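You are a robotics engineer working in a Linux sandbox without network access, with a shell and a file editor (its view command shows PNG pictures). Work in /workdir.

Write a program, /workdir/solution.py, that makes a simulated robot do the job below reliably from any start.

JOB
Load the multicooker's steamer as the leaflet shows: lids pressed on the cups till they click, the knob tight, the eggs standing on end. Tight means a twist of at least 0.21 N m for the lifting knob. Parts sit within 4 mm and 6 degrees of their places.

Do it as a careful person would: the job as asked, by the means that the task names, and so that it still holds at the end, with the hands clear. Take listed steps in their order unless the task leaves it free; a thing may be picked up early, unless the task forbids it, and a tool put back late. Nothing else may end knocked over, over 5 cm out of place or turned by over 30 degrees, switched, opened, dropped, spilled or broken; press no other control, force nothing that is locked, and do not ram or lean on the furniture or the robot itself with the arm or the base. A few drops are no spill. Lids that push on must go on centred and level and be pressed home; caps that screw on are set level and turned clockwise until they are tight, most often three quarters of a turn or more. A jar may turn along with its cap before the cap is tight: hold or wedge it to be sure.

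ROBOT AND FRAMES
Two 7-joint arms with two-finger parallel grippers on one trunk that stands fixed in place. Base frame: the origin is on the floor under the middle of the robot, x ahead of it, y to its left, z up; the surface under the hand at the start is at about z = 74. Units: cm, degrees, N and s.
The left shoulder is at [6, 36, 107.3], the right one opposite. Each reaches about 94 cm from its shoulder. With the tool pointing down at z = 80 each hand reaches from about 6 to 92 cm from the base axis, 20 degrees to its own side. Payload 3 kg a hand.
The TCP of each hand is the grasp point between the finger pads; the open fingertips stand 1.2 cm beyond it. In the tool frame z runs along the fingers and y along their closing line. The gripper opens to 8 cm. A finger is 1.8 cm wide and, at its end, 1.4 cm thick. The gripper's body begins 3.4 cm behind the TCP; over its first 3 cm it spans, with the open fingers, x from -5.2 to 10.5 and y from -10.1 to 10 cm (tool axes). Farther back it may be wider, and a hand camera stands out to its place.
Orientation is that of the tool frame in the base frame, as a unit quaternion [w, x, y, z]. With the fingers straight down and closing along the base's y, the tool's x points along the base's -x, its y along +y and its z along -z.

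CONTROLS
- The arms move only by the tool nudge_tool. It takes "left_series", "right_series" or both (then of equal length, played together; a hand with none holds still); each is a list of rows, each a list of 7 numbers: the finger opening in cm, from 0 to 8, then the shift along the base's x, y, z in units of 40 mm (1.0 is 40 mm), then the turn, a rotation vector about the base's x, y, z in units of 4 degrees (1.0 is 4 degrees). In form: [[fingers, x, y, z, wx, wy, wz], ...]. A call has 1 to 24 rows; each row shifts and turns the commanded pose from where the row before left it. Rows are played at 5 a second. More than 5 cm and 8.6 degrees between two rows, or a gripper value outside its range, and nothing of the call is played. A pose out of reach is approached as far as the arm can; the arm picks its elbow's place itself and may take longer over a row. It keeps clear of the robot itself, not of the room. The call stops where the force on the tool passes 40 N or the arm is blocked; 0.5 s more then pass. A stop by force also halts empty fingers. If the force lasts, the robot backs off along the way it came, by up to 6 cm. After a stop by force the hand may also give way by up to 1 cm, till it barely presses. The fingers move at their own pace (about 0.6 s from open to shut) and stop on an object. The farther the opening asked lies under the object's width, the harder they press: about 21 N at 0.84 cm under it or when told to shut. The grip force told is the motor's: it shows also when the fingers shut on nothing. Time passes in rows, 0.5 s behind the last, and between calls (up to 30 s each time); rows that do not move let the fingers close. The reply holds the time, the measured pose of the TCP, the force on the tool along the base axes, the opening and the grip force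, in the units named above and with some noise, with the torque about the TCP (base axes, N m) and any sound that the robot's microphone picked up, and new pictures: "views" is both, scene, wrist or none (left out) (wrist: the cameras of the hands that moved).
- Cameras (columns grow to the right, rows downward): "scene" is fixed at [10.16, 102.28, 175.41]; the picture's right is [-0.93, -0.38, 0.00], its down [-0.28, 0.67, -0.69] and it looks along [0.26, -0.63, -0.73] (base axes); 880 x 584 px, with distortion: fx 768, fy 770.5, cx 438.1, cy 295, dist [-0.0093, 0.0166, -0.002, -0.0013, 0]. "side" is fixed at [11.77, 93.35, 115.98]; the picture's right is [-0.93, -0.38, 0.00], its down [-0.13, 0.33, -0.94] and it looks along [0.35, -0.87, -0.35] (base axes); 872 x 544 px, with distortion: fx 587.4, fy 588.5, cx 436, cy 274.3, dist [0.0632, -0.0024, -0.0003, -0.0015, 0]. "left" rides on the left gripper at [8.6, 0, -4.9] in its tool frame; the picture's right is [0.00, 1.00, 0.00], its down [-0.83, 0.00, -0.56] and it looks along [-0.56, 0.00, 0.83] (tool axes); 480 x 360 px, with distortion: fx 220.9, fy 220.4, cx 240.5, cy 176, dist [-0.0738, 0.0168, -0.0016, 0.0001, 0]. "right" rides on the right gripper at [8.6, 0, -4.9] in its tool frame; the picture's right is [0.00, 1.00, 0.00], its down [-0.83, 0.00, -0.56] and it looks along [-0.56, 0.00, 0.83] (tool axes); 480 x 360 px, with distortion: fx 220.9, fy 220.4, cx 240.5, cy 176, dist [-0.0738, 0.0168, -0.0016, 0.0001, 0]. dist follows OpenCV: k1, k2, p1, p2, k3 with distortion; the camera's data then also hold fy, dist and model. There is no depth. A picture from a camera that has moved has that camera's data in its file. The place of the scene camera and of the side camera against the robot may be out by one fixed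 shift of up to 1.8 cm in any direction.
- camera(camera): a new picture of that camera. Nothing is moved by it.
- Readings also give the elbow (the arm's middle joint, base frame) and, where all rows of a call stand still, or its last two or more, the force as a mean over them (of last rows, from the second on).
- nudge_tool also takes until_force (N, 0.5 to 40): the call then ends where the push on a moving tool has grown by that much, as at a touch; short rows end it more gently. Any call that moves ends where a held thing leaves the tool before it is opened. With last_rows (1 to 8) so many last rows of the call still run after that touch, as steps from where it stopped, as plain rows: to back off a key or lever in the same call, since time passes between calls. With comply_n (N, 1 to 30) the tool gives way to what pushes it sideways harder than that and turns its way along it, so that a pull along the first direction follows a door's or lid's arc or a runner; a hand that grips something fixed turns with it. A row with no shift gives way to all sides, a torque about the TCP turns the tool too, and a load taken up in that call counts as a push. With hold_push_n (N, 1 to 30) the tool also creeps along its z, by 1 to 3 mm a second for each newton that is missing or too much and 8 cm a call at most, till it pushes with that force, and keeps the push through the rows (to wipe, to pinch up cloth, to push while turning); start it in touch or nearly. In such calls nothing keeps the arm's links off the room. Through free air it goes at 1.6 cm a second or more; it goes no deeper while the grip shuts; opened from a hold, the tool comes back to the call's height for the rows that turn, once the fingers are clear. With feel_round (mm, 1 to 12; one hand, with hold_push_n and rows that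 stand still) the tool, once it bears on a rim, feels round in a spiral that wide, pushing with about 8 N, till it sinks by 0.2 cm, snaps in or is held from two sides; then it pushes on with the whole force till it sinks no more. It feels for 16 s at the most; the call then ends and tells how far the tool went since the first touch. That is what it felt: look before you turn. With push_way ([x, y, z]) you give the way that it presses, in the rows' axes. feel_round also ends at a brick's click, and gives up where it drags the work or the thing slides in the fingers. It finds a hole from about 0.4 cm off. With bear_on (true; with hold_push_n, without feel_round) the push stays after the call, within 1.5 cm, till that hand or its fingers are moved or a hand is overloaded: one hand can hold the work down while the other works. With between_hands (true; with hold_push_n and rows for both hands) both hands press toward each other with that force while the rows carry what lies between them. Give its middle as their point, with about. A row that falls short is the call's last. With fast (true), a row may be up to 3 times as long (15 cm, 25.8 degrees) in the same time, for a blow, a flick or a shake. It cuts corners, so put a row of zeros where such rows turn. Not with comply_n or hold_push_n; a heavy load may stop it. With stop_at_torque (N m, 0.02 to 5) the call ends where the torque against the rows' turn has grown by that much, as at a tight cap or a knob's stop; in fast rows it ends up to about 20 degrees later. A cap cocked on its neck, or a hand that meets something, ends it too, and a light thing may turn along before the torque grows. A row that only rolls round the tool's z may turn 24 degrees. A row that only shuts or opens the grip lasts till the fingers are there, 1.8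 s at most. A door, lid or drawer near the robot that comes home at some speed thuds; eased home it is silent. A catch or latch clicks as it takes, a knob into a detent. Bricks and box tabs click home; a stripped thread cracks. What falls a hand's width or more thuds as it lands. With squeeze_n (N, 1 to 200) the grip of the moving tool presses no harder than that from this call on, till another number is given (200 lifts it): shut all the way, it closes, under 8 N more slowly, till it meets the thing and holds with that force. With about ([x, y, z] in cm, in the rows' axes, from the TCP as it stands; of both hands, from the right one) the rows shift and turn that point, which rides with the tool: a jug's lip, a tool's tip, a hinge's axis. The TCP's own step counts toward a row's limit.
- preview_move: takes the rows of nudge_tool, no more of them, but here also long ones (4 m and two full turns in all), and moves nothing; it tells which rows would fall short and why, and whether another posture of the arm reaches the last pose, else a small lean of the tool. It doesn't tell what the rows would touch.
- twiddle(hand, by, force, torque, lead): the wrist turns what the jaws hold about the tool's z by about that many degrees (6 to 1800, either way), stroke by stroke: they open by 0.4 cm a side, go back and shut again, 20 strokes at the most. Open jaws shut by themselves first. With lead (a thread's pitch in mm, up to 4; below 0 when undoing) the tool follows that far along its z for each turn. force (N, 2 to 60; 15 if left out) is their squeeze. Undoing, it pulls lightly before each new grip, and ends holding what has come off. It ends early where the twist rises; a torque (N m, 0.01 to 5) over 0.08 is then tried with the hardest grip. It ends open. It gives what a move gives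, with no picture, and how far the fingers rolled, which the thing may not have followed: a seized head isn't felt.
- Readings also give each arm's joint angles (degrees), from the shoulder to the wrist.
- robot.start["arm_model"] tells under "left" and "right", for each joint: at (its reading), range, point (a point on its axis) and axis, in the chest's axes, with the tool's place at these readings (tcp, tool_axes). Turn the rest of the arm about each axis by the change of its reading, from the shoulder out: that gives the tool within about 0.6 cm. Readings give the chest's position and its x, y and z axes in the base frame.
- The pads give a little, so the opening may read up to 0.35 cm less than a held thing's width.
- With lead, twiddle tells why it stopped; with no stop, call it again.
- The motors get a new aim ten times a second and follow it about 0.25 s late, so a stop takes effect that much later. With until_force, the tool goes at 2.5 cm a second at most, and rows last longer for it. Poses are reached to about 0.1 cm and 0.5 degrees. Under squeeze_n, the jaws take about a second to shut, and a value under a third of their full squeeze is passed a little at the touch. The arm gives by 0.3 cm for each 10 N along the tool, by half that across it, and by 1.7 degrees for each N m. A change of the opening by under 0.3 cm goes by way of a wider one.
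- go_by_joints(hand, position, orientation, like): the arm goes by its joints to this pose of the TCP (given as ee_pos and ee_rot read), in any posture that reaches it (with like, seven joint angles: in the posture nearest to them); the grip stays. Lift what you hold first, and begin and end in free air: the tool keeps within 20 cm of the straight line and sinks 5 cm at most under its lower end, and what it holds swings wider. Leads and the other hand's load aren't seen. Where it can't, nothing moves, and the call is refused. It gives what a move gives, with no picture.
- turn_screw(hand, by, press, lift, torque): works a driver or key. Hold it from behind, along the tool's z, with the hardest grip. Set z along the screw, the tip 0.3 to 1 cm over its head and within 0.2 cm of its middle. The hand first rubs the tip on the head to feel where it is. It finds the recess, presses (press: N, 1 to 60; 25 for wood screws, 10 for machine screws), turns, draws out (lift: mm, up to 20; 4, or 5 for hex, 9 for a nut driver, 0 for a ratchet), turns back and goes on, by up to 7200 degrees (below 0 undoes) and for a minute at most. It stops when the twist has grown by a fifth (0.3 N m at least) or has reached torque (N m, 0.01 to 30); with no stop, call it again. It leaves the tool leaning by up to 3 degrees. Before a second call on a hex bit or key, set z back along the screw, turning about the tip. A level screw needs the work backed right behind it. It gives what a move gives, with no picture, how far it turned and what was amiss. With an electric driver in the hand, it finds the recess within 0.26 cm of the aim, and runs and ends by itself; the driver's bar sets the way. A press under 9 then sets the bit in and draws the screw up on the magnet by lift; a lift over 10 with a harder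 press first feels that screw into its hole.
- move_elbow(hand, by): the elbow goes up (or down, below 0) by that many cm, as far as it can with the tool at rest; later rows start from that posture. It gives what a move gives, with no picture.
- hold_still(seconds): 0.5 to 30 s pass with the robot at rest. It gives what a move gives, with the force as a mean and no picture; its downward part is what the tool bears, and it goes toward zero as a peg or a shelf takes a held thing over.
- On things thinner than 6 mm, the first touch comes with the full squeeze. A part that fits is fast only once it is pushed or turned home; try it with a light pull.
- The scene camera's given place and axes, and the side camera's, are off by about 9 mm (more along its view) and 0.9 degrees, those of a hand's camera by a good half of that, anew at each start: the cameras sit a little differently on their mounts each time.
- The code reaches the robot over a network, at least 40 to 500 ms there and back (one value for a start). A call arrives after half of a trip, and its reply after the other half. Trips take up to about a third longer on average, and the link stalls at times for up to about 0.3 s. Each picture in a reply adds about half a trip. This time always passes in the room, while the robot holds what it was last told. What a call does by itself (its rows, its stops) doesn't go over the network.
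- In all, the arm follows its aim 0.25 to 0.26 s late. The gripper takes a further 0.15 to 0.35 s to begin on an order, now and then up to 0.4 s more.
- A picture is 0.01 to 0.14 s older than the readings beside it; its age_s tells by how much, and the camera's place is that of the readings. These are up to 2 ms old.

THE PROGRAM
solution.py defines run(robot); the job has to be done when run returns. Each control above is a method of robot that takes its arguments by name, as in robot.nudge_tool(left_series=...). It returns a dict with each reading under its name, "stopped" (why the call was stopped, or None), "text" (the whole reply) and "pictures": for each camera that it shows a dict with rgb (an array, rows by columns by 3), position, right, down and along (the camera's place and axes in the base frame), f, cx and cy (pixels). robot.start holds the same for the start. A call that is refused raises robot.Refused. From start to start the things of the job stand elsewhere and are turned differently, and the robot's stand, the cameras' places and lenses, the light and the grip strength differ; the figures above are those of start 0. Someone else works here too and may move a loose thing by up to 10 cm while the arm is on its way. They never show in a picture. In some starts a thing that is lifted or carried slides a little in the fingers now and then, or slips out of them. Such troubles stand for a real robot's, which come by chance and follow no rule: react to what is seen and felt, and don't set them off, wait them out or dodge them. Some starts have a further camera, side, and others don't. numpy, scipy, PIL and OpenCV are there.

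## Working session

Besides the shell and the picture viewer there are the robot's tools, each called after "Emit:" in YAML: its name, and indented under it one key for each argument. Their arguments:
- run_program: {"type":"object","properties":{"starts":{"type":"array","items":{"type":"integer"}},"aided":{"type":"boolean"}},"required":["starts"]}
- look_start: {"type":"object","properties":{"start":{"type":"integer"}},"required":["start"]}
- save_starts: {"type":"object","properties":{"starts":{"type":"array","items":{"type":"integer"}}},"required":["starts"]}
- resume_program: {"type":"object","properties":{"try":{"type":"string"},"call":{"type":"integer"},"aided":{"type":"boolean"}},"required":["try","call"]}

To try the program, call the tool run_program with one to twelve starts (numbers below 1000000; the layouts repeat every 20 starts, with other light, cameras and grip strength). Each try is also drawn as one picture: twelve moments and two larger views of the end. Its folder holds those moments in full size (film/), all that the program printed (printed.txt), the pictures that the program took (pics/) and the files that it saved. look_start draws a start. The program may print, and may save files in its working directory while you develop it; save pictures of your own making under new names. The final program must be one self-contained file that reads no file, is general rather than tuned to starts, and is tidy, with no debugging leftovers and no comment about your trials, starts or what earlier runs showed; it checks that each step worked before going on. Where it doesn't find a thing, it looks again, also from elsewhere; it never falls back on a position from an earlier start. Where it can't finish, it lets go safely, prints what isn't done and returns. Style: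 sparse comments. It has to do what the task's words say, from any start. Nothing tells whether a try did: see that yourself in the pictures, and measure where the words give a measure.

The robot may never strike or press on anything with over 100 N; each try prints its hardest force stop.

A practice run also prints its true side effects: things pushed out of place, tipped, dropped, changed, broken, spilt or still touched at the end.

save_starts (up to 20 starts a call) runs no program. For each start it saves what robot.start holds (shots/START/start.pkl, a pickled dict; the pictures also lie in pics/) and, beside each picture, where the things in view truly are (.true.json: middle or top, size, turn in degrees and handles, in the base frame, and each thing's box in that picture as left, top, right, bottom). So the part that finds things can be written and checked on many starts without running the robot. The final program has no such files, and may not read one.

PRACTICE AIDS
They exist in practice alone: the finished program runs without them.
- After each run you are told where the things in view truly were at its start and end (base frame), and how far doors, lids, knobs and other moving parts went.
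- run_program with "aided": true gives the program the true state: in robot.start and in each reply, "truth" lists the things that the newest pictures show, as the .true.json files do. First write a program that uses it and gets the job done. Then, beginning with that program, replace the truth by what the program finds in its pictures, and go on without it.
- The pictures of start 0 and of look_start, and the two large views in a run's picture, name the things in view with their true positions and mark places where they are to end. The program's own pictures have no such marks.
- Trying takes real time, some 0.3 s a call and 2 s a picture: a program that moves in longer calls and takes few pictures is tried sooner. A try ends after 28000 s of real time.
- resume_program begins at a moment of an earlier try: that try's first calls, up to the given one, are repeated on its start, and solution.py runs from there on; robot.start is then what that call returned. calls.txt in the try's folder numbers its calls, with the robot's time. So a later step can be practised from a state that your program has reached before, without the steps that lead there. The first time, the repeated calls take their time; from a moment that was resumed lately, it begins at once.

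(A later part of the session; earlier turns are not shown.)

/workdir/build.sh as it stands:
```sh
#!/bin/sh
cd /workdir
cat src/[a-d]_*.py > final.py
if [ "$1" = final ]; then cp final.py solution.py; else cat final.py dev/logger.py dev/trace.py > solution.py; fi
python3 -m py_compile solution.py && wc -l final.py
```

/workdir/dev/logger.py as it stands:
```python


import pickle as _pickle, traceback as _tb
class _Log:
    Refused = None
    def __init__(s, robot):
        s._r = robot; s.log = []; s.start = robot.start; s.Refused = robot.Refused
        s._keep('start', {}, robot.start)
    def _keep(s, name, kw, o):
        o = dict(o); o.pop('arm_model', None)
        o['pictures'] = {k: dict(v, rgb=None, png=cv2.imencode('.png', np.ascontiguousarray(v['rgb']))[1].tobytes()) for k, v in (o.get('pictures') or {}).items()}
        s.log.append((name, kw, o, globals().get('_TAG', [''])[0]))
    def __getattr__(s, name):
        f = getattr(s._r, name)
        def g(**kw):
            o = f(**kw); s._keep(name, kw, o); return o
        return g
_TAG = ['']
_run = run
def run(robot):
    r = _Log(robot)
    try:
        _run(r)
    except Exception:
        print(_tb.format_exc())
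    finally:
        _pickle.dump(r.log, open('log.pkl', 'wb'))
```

```bash
cd /workdir; cat src/b_vision.py
```

```text
# ---------------------------------------------------------------- the parts

SEATS = polar(5.6, 45 + 90 * np.arange(4), .4)
DOTS = (SEATS[:, None] + np.vstack([[0, 0, 0], polar(1.4, 45 * np.arange(8))])).reshape(-1, 3)
HOLES = polar(6.2, 60 * np.arange(6))
EGG_RADII, EGG_MIDDLE, EGG_TAPER = np.array([2.18, 2.18, 2.84]), np.array([0, 0, 2.84]), .105
SYMMETRY = {'base': 90, 'rack': 60}

# Stacked cylinders (radius, from, to), measured from the foot.
SOLIDS = {
    'base': [(9.2, 0, 1.6), (.65, 1.6, 10.2), (.25, 10.2, 11.4)],
    'cup': [(2.65, 0, 4.2)],
    'lid': [(2.33, 0, .5), (2.75, .5, .8), (.8, .8, 2.3)],
    'sleeve': [(1.25, 0, 6.8)],
    'rack': [(9., 0, .4), (1.4, .4, 2.)],
    'knob': [(.87, 0, 2.8), (1.55, 2.8, 4.1), (1.3, 4.1, 4.4)],
    'egg': [(1.2, 0, 5.68), (1.6, .5, 5.35), (1.95, 1.1, 4.9), (2.19, 1.9, 4.3)],
    'cell': [(3.4, 0, 2.1)],
}
# Circular edges (x, y, z, radius, face); face is 1 on a top, -1 on a bottom, 0 on a wall.
RINGS = {
    'base': [(0, 0, 1.6, 9.2, 1)] + [(x, y, 1.6, 2.75, 1) for x, y, _ in SEATS],
    'cup': [(0, 0, 4.18, 2.65, 1), (0, 0, 4.16, 2.34, 1), (0, 0, 3.44, 2.64, 0), (0, 0, .29, 2.62, -1)],
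    'lid': [(0, 0, .78, 2.75, 1), (0, 0, .5, 2.75, -1), (0, 0, 2.3, .76, 1)],
    'sleeve': [(0, 0, 6.8, 1.25, 1), (0, 0, 6.8, .85, 1), (0, 0, 0, 1.25, -1)],
    'rack': [(0, 0, .4, 9., 1), (0, 0, 2., 1.42, 1)] + [(x, y, .4, 1.78, 1) for x, y, _ in HOLES],
    'knob': [(0, 0, 4.4, 1.3, 1), (0, 0, 2.85, 1.56, -1), (0, 0, 1.15, .78, 0), (0, 0, 0, .87, -1)],
}
SIDES = {
    'base': [(.65, 1.6, 10.2)],
    'cup': [(2.62, .5, 4.2)],
    'lid': [(.82, .9, 2.2)],
    'sleeve': [(1.25, 0, 6.8)],
    'rack': [],
    'knob': [(.8, 1.1, 2.3), (1.55, 2.85, 4.1)],
}
# Redness and blueness against the table's, and their spread.
TINTS = {
    'base': (-.16, .17, .1), 'rack': (-.16, .17, .1), 'knob': (-.16, .17, .1), 'sleeve': (-.14, .15, .1),
    'cup': (.11, -.29, .11), 'lid': (-.8, .13, .3), 'egg': (.11, -.13, .07),
    'tray': (-.3, .27, .07), 'leaflet': (-.16, .15, .08),
}
# Where that colour shows: a circle's radius and height.
SWATCHES = {'base': (8.8, 1.6), 'rack': (3.2, .4), 'cup': (.8, 3.7), 'lid': (1.9, .8), 'sleeve': (.5, 3.4),
            'knob': (.7, 3.4), 'egg': (1., 2.85)}


def egg_shell(directions):
    """Maps the unit sphere to an egg that stands on its pointed end."""
    return directions * EGG_RADII * (1 + directions[:, 2:] * [EGG_TAPER, EGG_TAPER, 0]) + EGG_MIDDLE


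class Thing:
    def __init__(self, kind, p, R=np.eye(3), load=()):
        self.kind, self.p, self.R, self.load = kind, np.array(p, float), R, list(load)
        self.score = 0.

    def world(self, local):
        return self.p + np.asarray(local, float) @ self.R.T

    def local(self, points):
        return (points - self.p) @ self.R

    def carrying(self, other):
        """Takes a thing from this one's frame to the robot's."""
        return Thing(other.kind, self.world(other.p), self.R @ other.R)

    def relative(self, other):
        return Thing(other.kind, self.local(other.p), self.R.T @ other.R)

    def parts(self):
        return [Thing(self.kind, self.p, self.R)] + [self.carrying(thing) for thing in self.load]

    @property
    def height(self):
        return max(top for _, _, top in SOLIDS[self.kind])

    @property
    def radius(self):
        return max(r for r, _, _ in SOLIDS[self.kind])

    @property
    def middle(self):
        return self.world(UP * self.height / 2)

    @property
    def bottom(self):
        return self.middle[2] - norm(self.R[2] * EGG_RADII) if self.kind == 'egg' else self.skin()[:, 2].min()

    @property
    def tilt(self):
        return float(np.degrees(np.arccos(np.clip(self.R[2, 2], -1, 1))))

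    def moved(self, shift, rotation=(0, 0, 0)):
        Q = turn(rotation)
        return Thing(self.kind, self.middle + shift + Q @ (self.p - self.middle), Q @ self.R, self.load)

    def swatch(self):
        radius, z = SWATCHES[self.kind]
        return self.world(polar(radius, np.arange(0, 360, 45), z))

    def own_edges(self, eye, spacing):
        e = self.local(eye)
        if self.kind == 'egg':
            e = (e - EGG_MIDDLE) / EGG_RADII
            a = unit(np.cross(e, [.31, .95, .03]))
            b = unit(np.cross(e, a))
            c = polar(1, np.linspace(0, 360, int(15 / spacing), endpoint=False))
            P = self.world(egg_shell(e / (e @ e) + np.sqrt(max(1 - 1 / (e @ e), 0)) * (c[:, :1] * a + c[:, 1:2] * b)))
            return P, unit(np.roll(P, 1, 0) - np.roll(P, -1, 0))
        P, T = [], []
        for x, y, z, r, face in RINGS[self.kind]:
            out = polar(1, np.linspace(0, 360, max(6, int(6.3 * r / spacing)), endpoint=False))
            out = out[(out @ (e - [x, y, z]) > r) | (face * (e[2] - z) > 0)]
            P.append(out * r + [x, y, z])
            T.append(np.cross(UP, out))
        for r, low, high in SIDES[self.kind]:
            if norm(e[:2]) > 1.5 * r:
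                z = np.arange(low + spacing / 2, high, spacing)
                for sign in (-1, 1):
                    P.append(polar(r, bearing(e) + sign * np.degrees(np.arccos(r / norm(e[:2]))), z))
                    T.append(np.tile(UP, (len(z), 1)))
        return self.world(np.vstack(P)), np.vstack(T) @ self.R.T

    def outline(self, eye, spacing, others=()):
        """Points and tangents of the edges in sight from eye."""
        parts, found = self.parts(), []
        for part in parts:
            P, T = part.own_edges(eye, spacing)
            seen = np.ones(len(P), bool) if part.kind == 'egg' else ~part.hides(P, eye, -.15)
            for other in parts + list(others):
                if other is not part:
                    seen &= ~other.hides(P, eye, -.02)
            found.append((P[seen], T[seen]))
        return tuple(np.vstack(a) for a in zip(*found))

    def hides(self, points, eye, margin):
        a = self.local(points)
        d = self.local(eye) - a
        dd, ad = (d[:, :2] ** 2).sum(1) + 1e-9, (a[:, :2] * d[:, :2]).sum(1)
        hidden = np.zeros(len(a), bool)
        for r, low, high in SOLIDS[self.kind]:
            root = np.sqrt(np.maximum(ad ** 2 - dd * ((a[:, :2] ** 2).sum(1) - (r + margin) ** 2), 0))
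            slab = (np.array([[low - margin], [high + margin]]) - a[:, 2]) / (d[:, 2] + 1e-9)
            enter = np.maximum(np.maximum((-ad - root) / dd, slab.min(0)), 0)
            hidden |= np.minimum(np.minimum((-ad + root) / dd, slab.max(0)), 1) > enter + 1e-6
        return hidden

    def columns(self):
        """Upright cylinders (x, y, radius, top) that cover the thing."""
        lean, found = np.sin(np.radians(self.tilt)), []
        for r, low, high in SOLIDS[self.kind]:
            for z in np.linspace(high, low, 1 + int(2 * (high - low) * lean)):
                x, y, level = self.world(UP * z)
                found.append((x, y, max(r, .7), level + r * lean))
        return np.array(found)

    def skin(self):
        return self.world(np.vstack([polar(r, np.linspace(0, 360, 8 + int(5 * r)), z)
                                     for r, low, high in SOLIDS[self.kind] for z in (low, high)]))


# ---------------------------------------------------------------- seeing

CAMERA_AT = np.array([8.6, 0, -4.86])
CAMERA_AXES = Rotation.from_matrix([[0, -.8263, -.5632], [1, 0, 0], [0, -.5632, .8263]]).as_matrix()


def grid(xs, ys, zs):
    return np.stack(np.meshgrid(xs, ys, zs, indexing='ij'), -1).reshape(-1, 3).astype(float)


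def sample(image, uv):
    flat = np.ascontiguousarray(uv, np.float32).reshape(len(uv), -1, 2)
    return cv2.remap(image, flat, None, cv2.INTER_LINEAR).reshape(uv.shape[:-1] + image.shape[2:])


class View:
    """A wrist picture. mount: the camera's shift and turn on its holder; wood: the table's colour in it."""

    def __init__(self, reply, side, mount, wood):
        picture = reply['pictures'][side]
        self.reply, self.side, self.wood, self.likenesses = reply, side, wood, {}
        self.focal = np.float32([picture['f'], picture.get('fy', picture['f'])])
        self.centre = np.float32([picture['cx'], picture['cy']])
        self.dist = [float(k) for k in picture.get('dist', np.zeros(5))]
        axes = Rotation.from_matrix(np.array([picture[k] for k in ('right', 'down', 'along')]).T).as_matrix()
        self.tool = Thing('tool', reply[side + '_ee_pos'], axes @ CAMERA_AXES.T)
        self.eye, self.R = self.tool.world(CAMERA_AT) + axes @ mount[:3], axes @ turn(mount[3:])

    def project(self, points):
        q = (points - self.eye.astype(points.dtype)) @ self.R.astype(points.dtype)
        depth = np.maximum(q[..., 2], .4 * np.hypot(q[..., 0], q[..., 1]) + .01)
        x, y = q[..., 0] / depth, q[..., 1] / depth
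        k1, k2, p1, p2, k3 = self.dist
        rr = x * x + y * y
        gain = 1 + rr * (k1 + rr * (k2 + rr * k3)) + 2 * (p1 * y + p2 * x)
        return np.stack([x * gain + p2 * rr, y * gain + p1 * rr], -1) * self.focal + self.centre

    def pixel(self, point):
        return norm(point - self.eye) / float(self.focal[0])

    @cached_property
    def rgb(self):
        return self.reply['pictures'][self.side]['rgb'].astype(np.float32)

    @cached_property
    def clear(self):
        """1 where neither the border nor a finger is in the way."""
        mask = np.zeros(self.rgb.shape[:2], np.float32)
        mask[3:-8, 3:-3] = 1
        half = self.reply[self.side + '_finger_gap'] / 2
        for sign in (-1, 1):
            cuts = [grid((-x, x), (sign * (half + inner), sign * (half + outer)), [z]) for x, inner, outer, z in
                    ((1, -.1, 1.5, 1.25), (1.1, -.1, 1.7, -.7), (1.2, .6, 2.8, -2.4), (1.3, .2, 2.9, -3.6))]
            for a, b in zip(cuts, cuts[1:]):
                uv = self.project(self.tool.world(np.vstack([a, b])))
                cv2.fillConvexPoly(mask, cv2.convexHull(uv.round().astype(np.int32)), 0)
        return mask

    @cached_property
    def colour(self):
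        """Log brightness, redness and blueness."""
        light = np.log(cv2.GaussianBlur(self.rgb, (0, 0), .7) + 6).mean(2)
        r, g, b = np.log(cv2.GaussianBlur(self.rgb, (0, 0), 1) + 25).transpose(2, 0, 1)
        return np.dstack([light, r - g, b - g])

    def colours_at(self, points):
        uv = self.project(points)
        return sample(self.colour, uv)[sample(self.clear, uv) > .99]

    @cached_property
    def edges(self):
        """Edge direction as a doubled angle, scaled by how distinct the edge is, and the clear mask."""
        image = self.colour * np.float32([1, 2, 2])
        gx, gy = (cv2.Sobel(image, -1, a, 1 - a, scale=1 / 8) for a in (1, 0))
        power = (gx * gx + gy * gy).sum(2) + .05 ** 2
        field = np.dstack([(gx * gx - gy * gy).sum(2) / power, 2 * (gx * gy).sum(2) / power, np.ones_like(power)])
        return field * self.clear[..., None]

    def likeness(self, kind):
        """How much each pixel has the kind's colour, and the clear mask."""
        if kind not in self.likenesses:
            light, red, blue = (self.colour - self.wood).transpose(2, 0, 1)
            u, v, spread = TINTS[kind]
            like = np.exp(-.5 * ((red - u) ** 2 + (blue - v) ** 2) / spread ** 2)
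            if kind in ('sleeve', 'knob'):
                like = np.maximum(like * np.clip(1.5 - 3 * light, 0, 1), np.clip(-1 - 2 * light, 0, 1))
            if kind == 'leaflet':
                like *= np.clip(.5 + 2 * light, 0, 1)
            self.likenesses[kind] = np.dstack([like * self.clear, self.clear]).astype(np.float32)
        return self.likenesses[kind]

    def contour(self, thing, others=(), spacing=None):
        """The thing's edge points in sight, with their pixels and the edge normals there."""
        P, T = thing.outline(self.eye, spacing or max(2.5 * self.pixel(thing.middle), thing.radius / 25), others)
        uv = self.project(P)
        return P, uv, unit(self.project(P + .01 * T) - uv)[:, ::-1] * [1, -1]


def doubled(n):
    return np.stack([n[:, 0] ** 2 - n[:, 1] ** 2, 2 * n[:, 0] * n[:, 1]], -1)


def tint(kind, views, points):
    """How much the points of each row have the kind's colour."""
    total = sum(sample(view.likeness(kind), view.project(points)).mean(1) for view in views)
    return total[:, 0] / np.maximum(total[:, 1], .3)


def agreement(thing, views, others=()):
    """How well the pictures show the thing's edges: near 0 for nothing, near 1 for all."""
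    total, count, whole = 0, 0, max(len(view.contour(thing)[0]) for view in views)
    for view in views:
        P, uv, n = view.contour(thing, others)
        if len(P):
            e = sample(view.edges, uv)
            total, count = total + (e[:, :2] * doubled(n)).sum(), count + e[:, 2].sum()
    return float(total / max(count + .1 * whole, .5 * whole, 1))


def scan(template, views, centre, span, count):
    """The best places for a thing of this height and attitude within span of centre."""
    low, high, side, z = centre[:2] - span, centre[:2] + span, 24, template.middle[2]
    step = 1.8 * min(view.pixel(np.r_[centre[:2], z]) for view in views)
    step = min(step, .32)
    xs, ys = (a + step * np.arange(side * int((b - a) / step / side + 1)) for a, b in zip(low, high))
    score = np.zeros((len(xs), len(ys)))
    offsets = grid(*[(np.arange(side) - (side - 1) / 2) * step] * 2, [0]).astype(np.float32)
    fields = [cv2.GaussianBlur(view.edges, (0, 0), .8) for view in views]
    for i in range(0, len(xs), side):
        for j in range(0, len(ys), side):
            here = template.moved(np.array([xs[i:i + side].mean(), ys[j:j + side].mean(), z]) - template.middle)
            colour = tint(here.kind, views, offsets[:, None] + here.swatch().astype(np.float32))
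            likely = np.nonzero(colour > .25)[0]
            if not len(likely):
                continue
            total, seen = np.zeros((2, side * side))
            for view, field in zip(views, fields):
                if sample(view.clear, view.project(here.middle + offsets[::25])).any() or here.radius > 5:
                    P, _, n = view.contour(here, spacing=.2 + here.radius / 7)
                    e = sample(field, view.project(offsets[likely, None] + P.astype(np.float32)))
                    total[likely] += (e[..., :2] * doubled(n)).sum(2).mean(1)
                    seen[likely] += e[..., 2].mean(1)
            block = total / np.maximum(seen + .3, 1) * np.minimum(2 * colour, 1)
            score[i:i + side, j:j + side] = block.reshape(side, side)
    score *= np.outer(xs < high[0] + 1, ys < high[1] + 1)
    i, j = np.nonzero((score == ndimage.maximum_filter(score, int(2.5 / step) | 1)) & (score > .08))
    best = np.argsort(-score[i, j])[:count]
    return [template.moved(np.array([xs[i[k]], ys[j[k]], z]) - template.middle) for k in best]


def edge_offsets(view, uv, n, reach):
    """For each pixel the distance along n to the most likely edge, and a weight."""
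    t = np.arange(-reach - 2, reach + 2.01, .25)
    path = uv[:, None] + t[None, :, None] * n[:, None]
    along = n[:, None, ::-1] * [1, -1]
    profile = sum(sample(view.rgb, path + k * along) for k in (-1, 0, 1)) / 3
    slope = np.linalg.norm(ndimage.gaussian_filter1d(profile, 2.4, axis=1, order=1), axis=2) * 4
    contrast = slope / (ndimage.gaussian_filter1d(profile.mean(2), 4, axis=1) + 10)
    peak = np.zeros(slope.shape, bool)
    peak[:, 1:-1] = (slope[:, 1:-1] > slope[:, :-2]) & (slope[:, 1:-1] >= slope[:, 2:])
    strength = contrast ** 2 / (contrast ** 2 + .12 ** 2)
    merit = peak * (np.abs(t) <= reach) * strength * np.exp(-.5 * (t / reach) ** 2)
    rows, k = np.arange(len(uv)), merit.argmax(1).clip(1, len(t) - 2)
    a, b, c = (slope[rows, k + d] for d in (-1, 0, 1))
    offset = t[k] + .125 * np.clip((c - a) / np.maximum(2 * b - a - c, 1e-6), -1, 1)
    return offset, (merit[rows, k] > 0) * strength[rows, k] * (sample(view.clear, path[:, 8:-8:4]).min(1) > .99)


def fit(thing, views, slack, others=(), frame=np.eye(3), reaches=(3, 2, 1.5, 1.5)):
    """Lays the thing's edges on the pictures'. slack: how far it may be off, along and about frame's axes."""
    slack, x, now = np.array(slack, float), np.zeros(6), thing
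    for reach in reaches:
        rows, misses, weights = [np.zeros((0, 6))], [[]], [[]]
        for view in views:
            P, uv, n = view.contour(now, others)
            if len(P):
                offset, weight = edge_offsets(view, uv, n, reach)
                pull = np.stack([((view.project(P + .01 * axis) - uv) * n).sum(1) / .01 for axis in frame.T], 1)
                rows.append(np.c_[pull, np.radians(np.cross((P - now.middle) @ frame, pull))] * slack)
                misses.append(offset)
                weights.append(weight / 4)
        J, miss, weight = np.vstack(rows), np.concatenate(misses), np.concatenate(weights)
        step = np.zeros(6)
        for width in np.geomspace(reach, .6, 6):
            w = weight / (1 + ((miss - J @ step) / width) ** 2)
            step = np.linalg.solve(J.T @ (J * w[:, None]) + np.eye(6), J.T @ (miss * w) - x)
        x += step
        now = thing.moved(frame @ (x * slack)[:3], frame @ (x * slack)[3:])
    now.score = agreement(now, views, others)
    return now


def best_of(things, views, others=()):
    return max(things, key=lambda thing: agreement(thing, views, others))


def flat_map(kind, views, z):
    """The kind's colour on a level plane, one cell a centimetre from x = 10, y = -80."""
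    points = grid(np.arange(10, 121), np.arange(-80, 81), [z])
    return tint(kind, views, points[:, None]).reshape(111, 161).astype(np.float32)


def find_patch(image, yaws, inside, outside):
    """Place and yaw at which a flat map is high on the points inside and low on those outside."""
    best = (.15, None, None)
    for yaw in yaws:
        kernel = np.zeros((61, 61), np.float32)
        for points, sign in ((inside, 1), (outside, -1)):
            i, j, _ = ((points @ spin(yaw).T).round().astype(int) + 30).T
            np.add.at(kernel, (i, j), sign / len(points))
        score = cv2.filter2D(image, -1, kernel, borderType=cv2.BORDER_CONSTANT)
        i, j = np.unravel_index(score.argmax(), score.shape)
        if score[i, j] > best[0]:
            best = (score[i, j], np.array([i + 10., j - 80., 0]), yaw)
    return best[1:]


def find_tray(views, table):
    area = grid(np.arange(-12.25, 12.3, .5), np.arange(-8.75, 8.8, .5), [0])
    within = (np.abs(area[:, :2]) < [10.3, 6.9]).all(1)
    p, yaw = find_patch(flat_map('tray', views, table + 2), range(0, 180, 3), area[within], area[~within])
    return None if p is None else Thing('tray', p + UP * table, spin(yaw))


def find_leaflet(views, table):
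    area = grid(np.arange(-2.75, 3, .5), np.arange(-23.75, 24, .5), [0])
    within = (area[:, 0] >= 0) & (np.abs(area[:, 1]) < 21)
    behind = flat_map('leaflet', views, table + .7) * (np.arange(10, 121) > 45)[:, None]
    p, yaw = find_patch(behind, range(-60, 61, 2), area[within], area[~within])
    return None if p is None else Thing('leaflet', p + UP * table, spin(yaw))


def dark_dots(view, size):
    light = view.colour[..., 0]
    blob = cv2.GaussianBlur(light, (0, 0), 1.2 * size) - cv2.GaussianBlur(light, (0, 0), .55 * size)
    y, x = np.nonzero((blob == ndimage.maximum_filter(blob, 5)) & (blob > .07) & (view.clear > 0))

    def top(a, b, c):
        return (c - a) / (2 * np.maximum(2 * b - a - c, 1e-6))
    return np.c_[x + top(blob[y, x - 1], blob[y, x], blob[y, x + 1]),
                 y + top(blob[y - 1, x], blob[y, x], blob[y + 1, x])]


def pair_dots(expected, seen, search, tolerance):
    offsets = seen[None] - expected[:, None]
    shifts = np.vstack([[0, 0], offsets[np.linalg.norm(offsets, axis=2) < search]])
    apart = max((np.linalg.norm(offsets - shift, axis=2) for shift in shifts),
                key=lambda d: np.clip(1 - (d.min(1) / tolerance) ** 2, 0, 1).sum())
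    near = apart.min(1) < tolerance
    return near, seen[apart.argmin(1)[near]]


def calibrate(views, base, base_slack):
    """The camera's mounting error and the base's pose, from the drain holes. Also tells whether they fit."""
    def unpack(x):
        return [View(v.reply, v.side, x[:6], v.wood) for v in views], base.moved(x[6:9], UP * x[9])

    def misses(x):
        cameras, at = unpack(x)
        return np.concatenate([(camera.project(at.world(DOTS[near])) - seen).ravel()
                               for camera, (near, seen) in zip(cameras, pairs)] + [.2 * x / slack])

    slack, x = np.r_[[.5] * 3, [.6] * 3, np.array([1, 1, 1, 3]) * base_slack], np.zeros(10)
    dots = [np.vstack([[-99, -99], dark_dots(view, .28 / view.pixel(base.p))]) for view in views]
    for search, tolerance in ((28, 3.5), (12, 2.5), (0, 1.5), (0, 1)):
        cameras, at = unpack(x)
        pairs = [pair_dots(c.project(at.world(DOTS)), d, search, tolerance) for c, d in zip(cameras, dots)]
        x = least_squares(misses, x, loss='cauchy', f_scale=tolerance / 3).x
    good = np.median([near.sum() for near, _ in pairs]) >= 16 and np.median(np.abs(misses(x))) < .25
    return x[:6], unpack(x)[1], good


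def hexagon_agreement(base, views):
    """How well the post shows a hexagon with a corner on the base's x axis."""
    corners = polar(.69, 60 * np.arange(7), 10.1)
    along = np.repeat(np.diff(corners, axis=0), 5, 0)
    P = base.world(np.repeat(corners[:6], 5, 0) + along * np.tile(np.linspace(.15, .85, 5), 6)[:, None])
    total = 0
    for view in views:
        uv = view.project(P)
        n = unit(view.project(P + .01 * along @ base.R.T) - uv)[:, ::-1] * [1, -1]
        total += (sample(view.edges, uv)[:, :2] * doubled(n)).sum(1).mean()
    return total
```

```bash
cd /workdir; cp -r src src_030; ./build.sh final; awk 'length>120' solution.py | wc -l; python3 -m pyflakes solution.py 2>/dev/null | head
```

```text
1688 final.py
0
```

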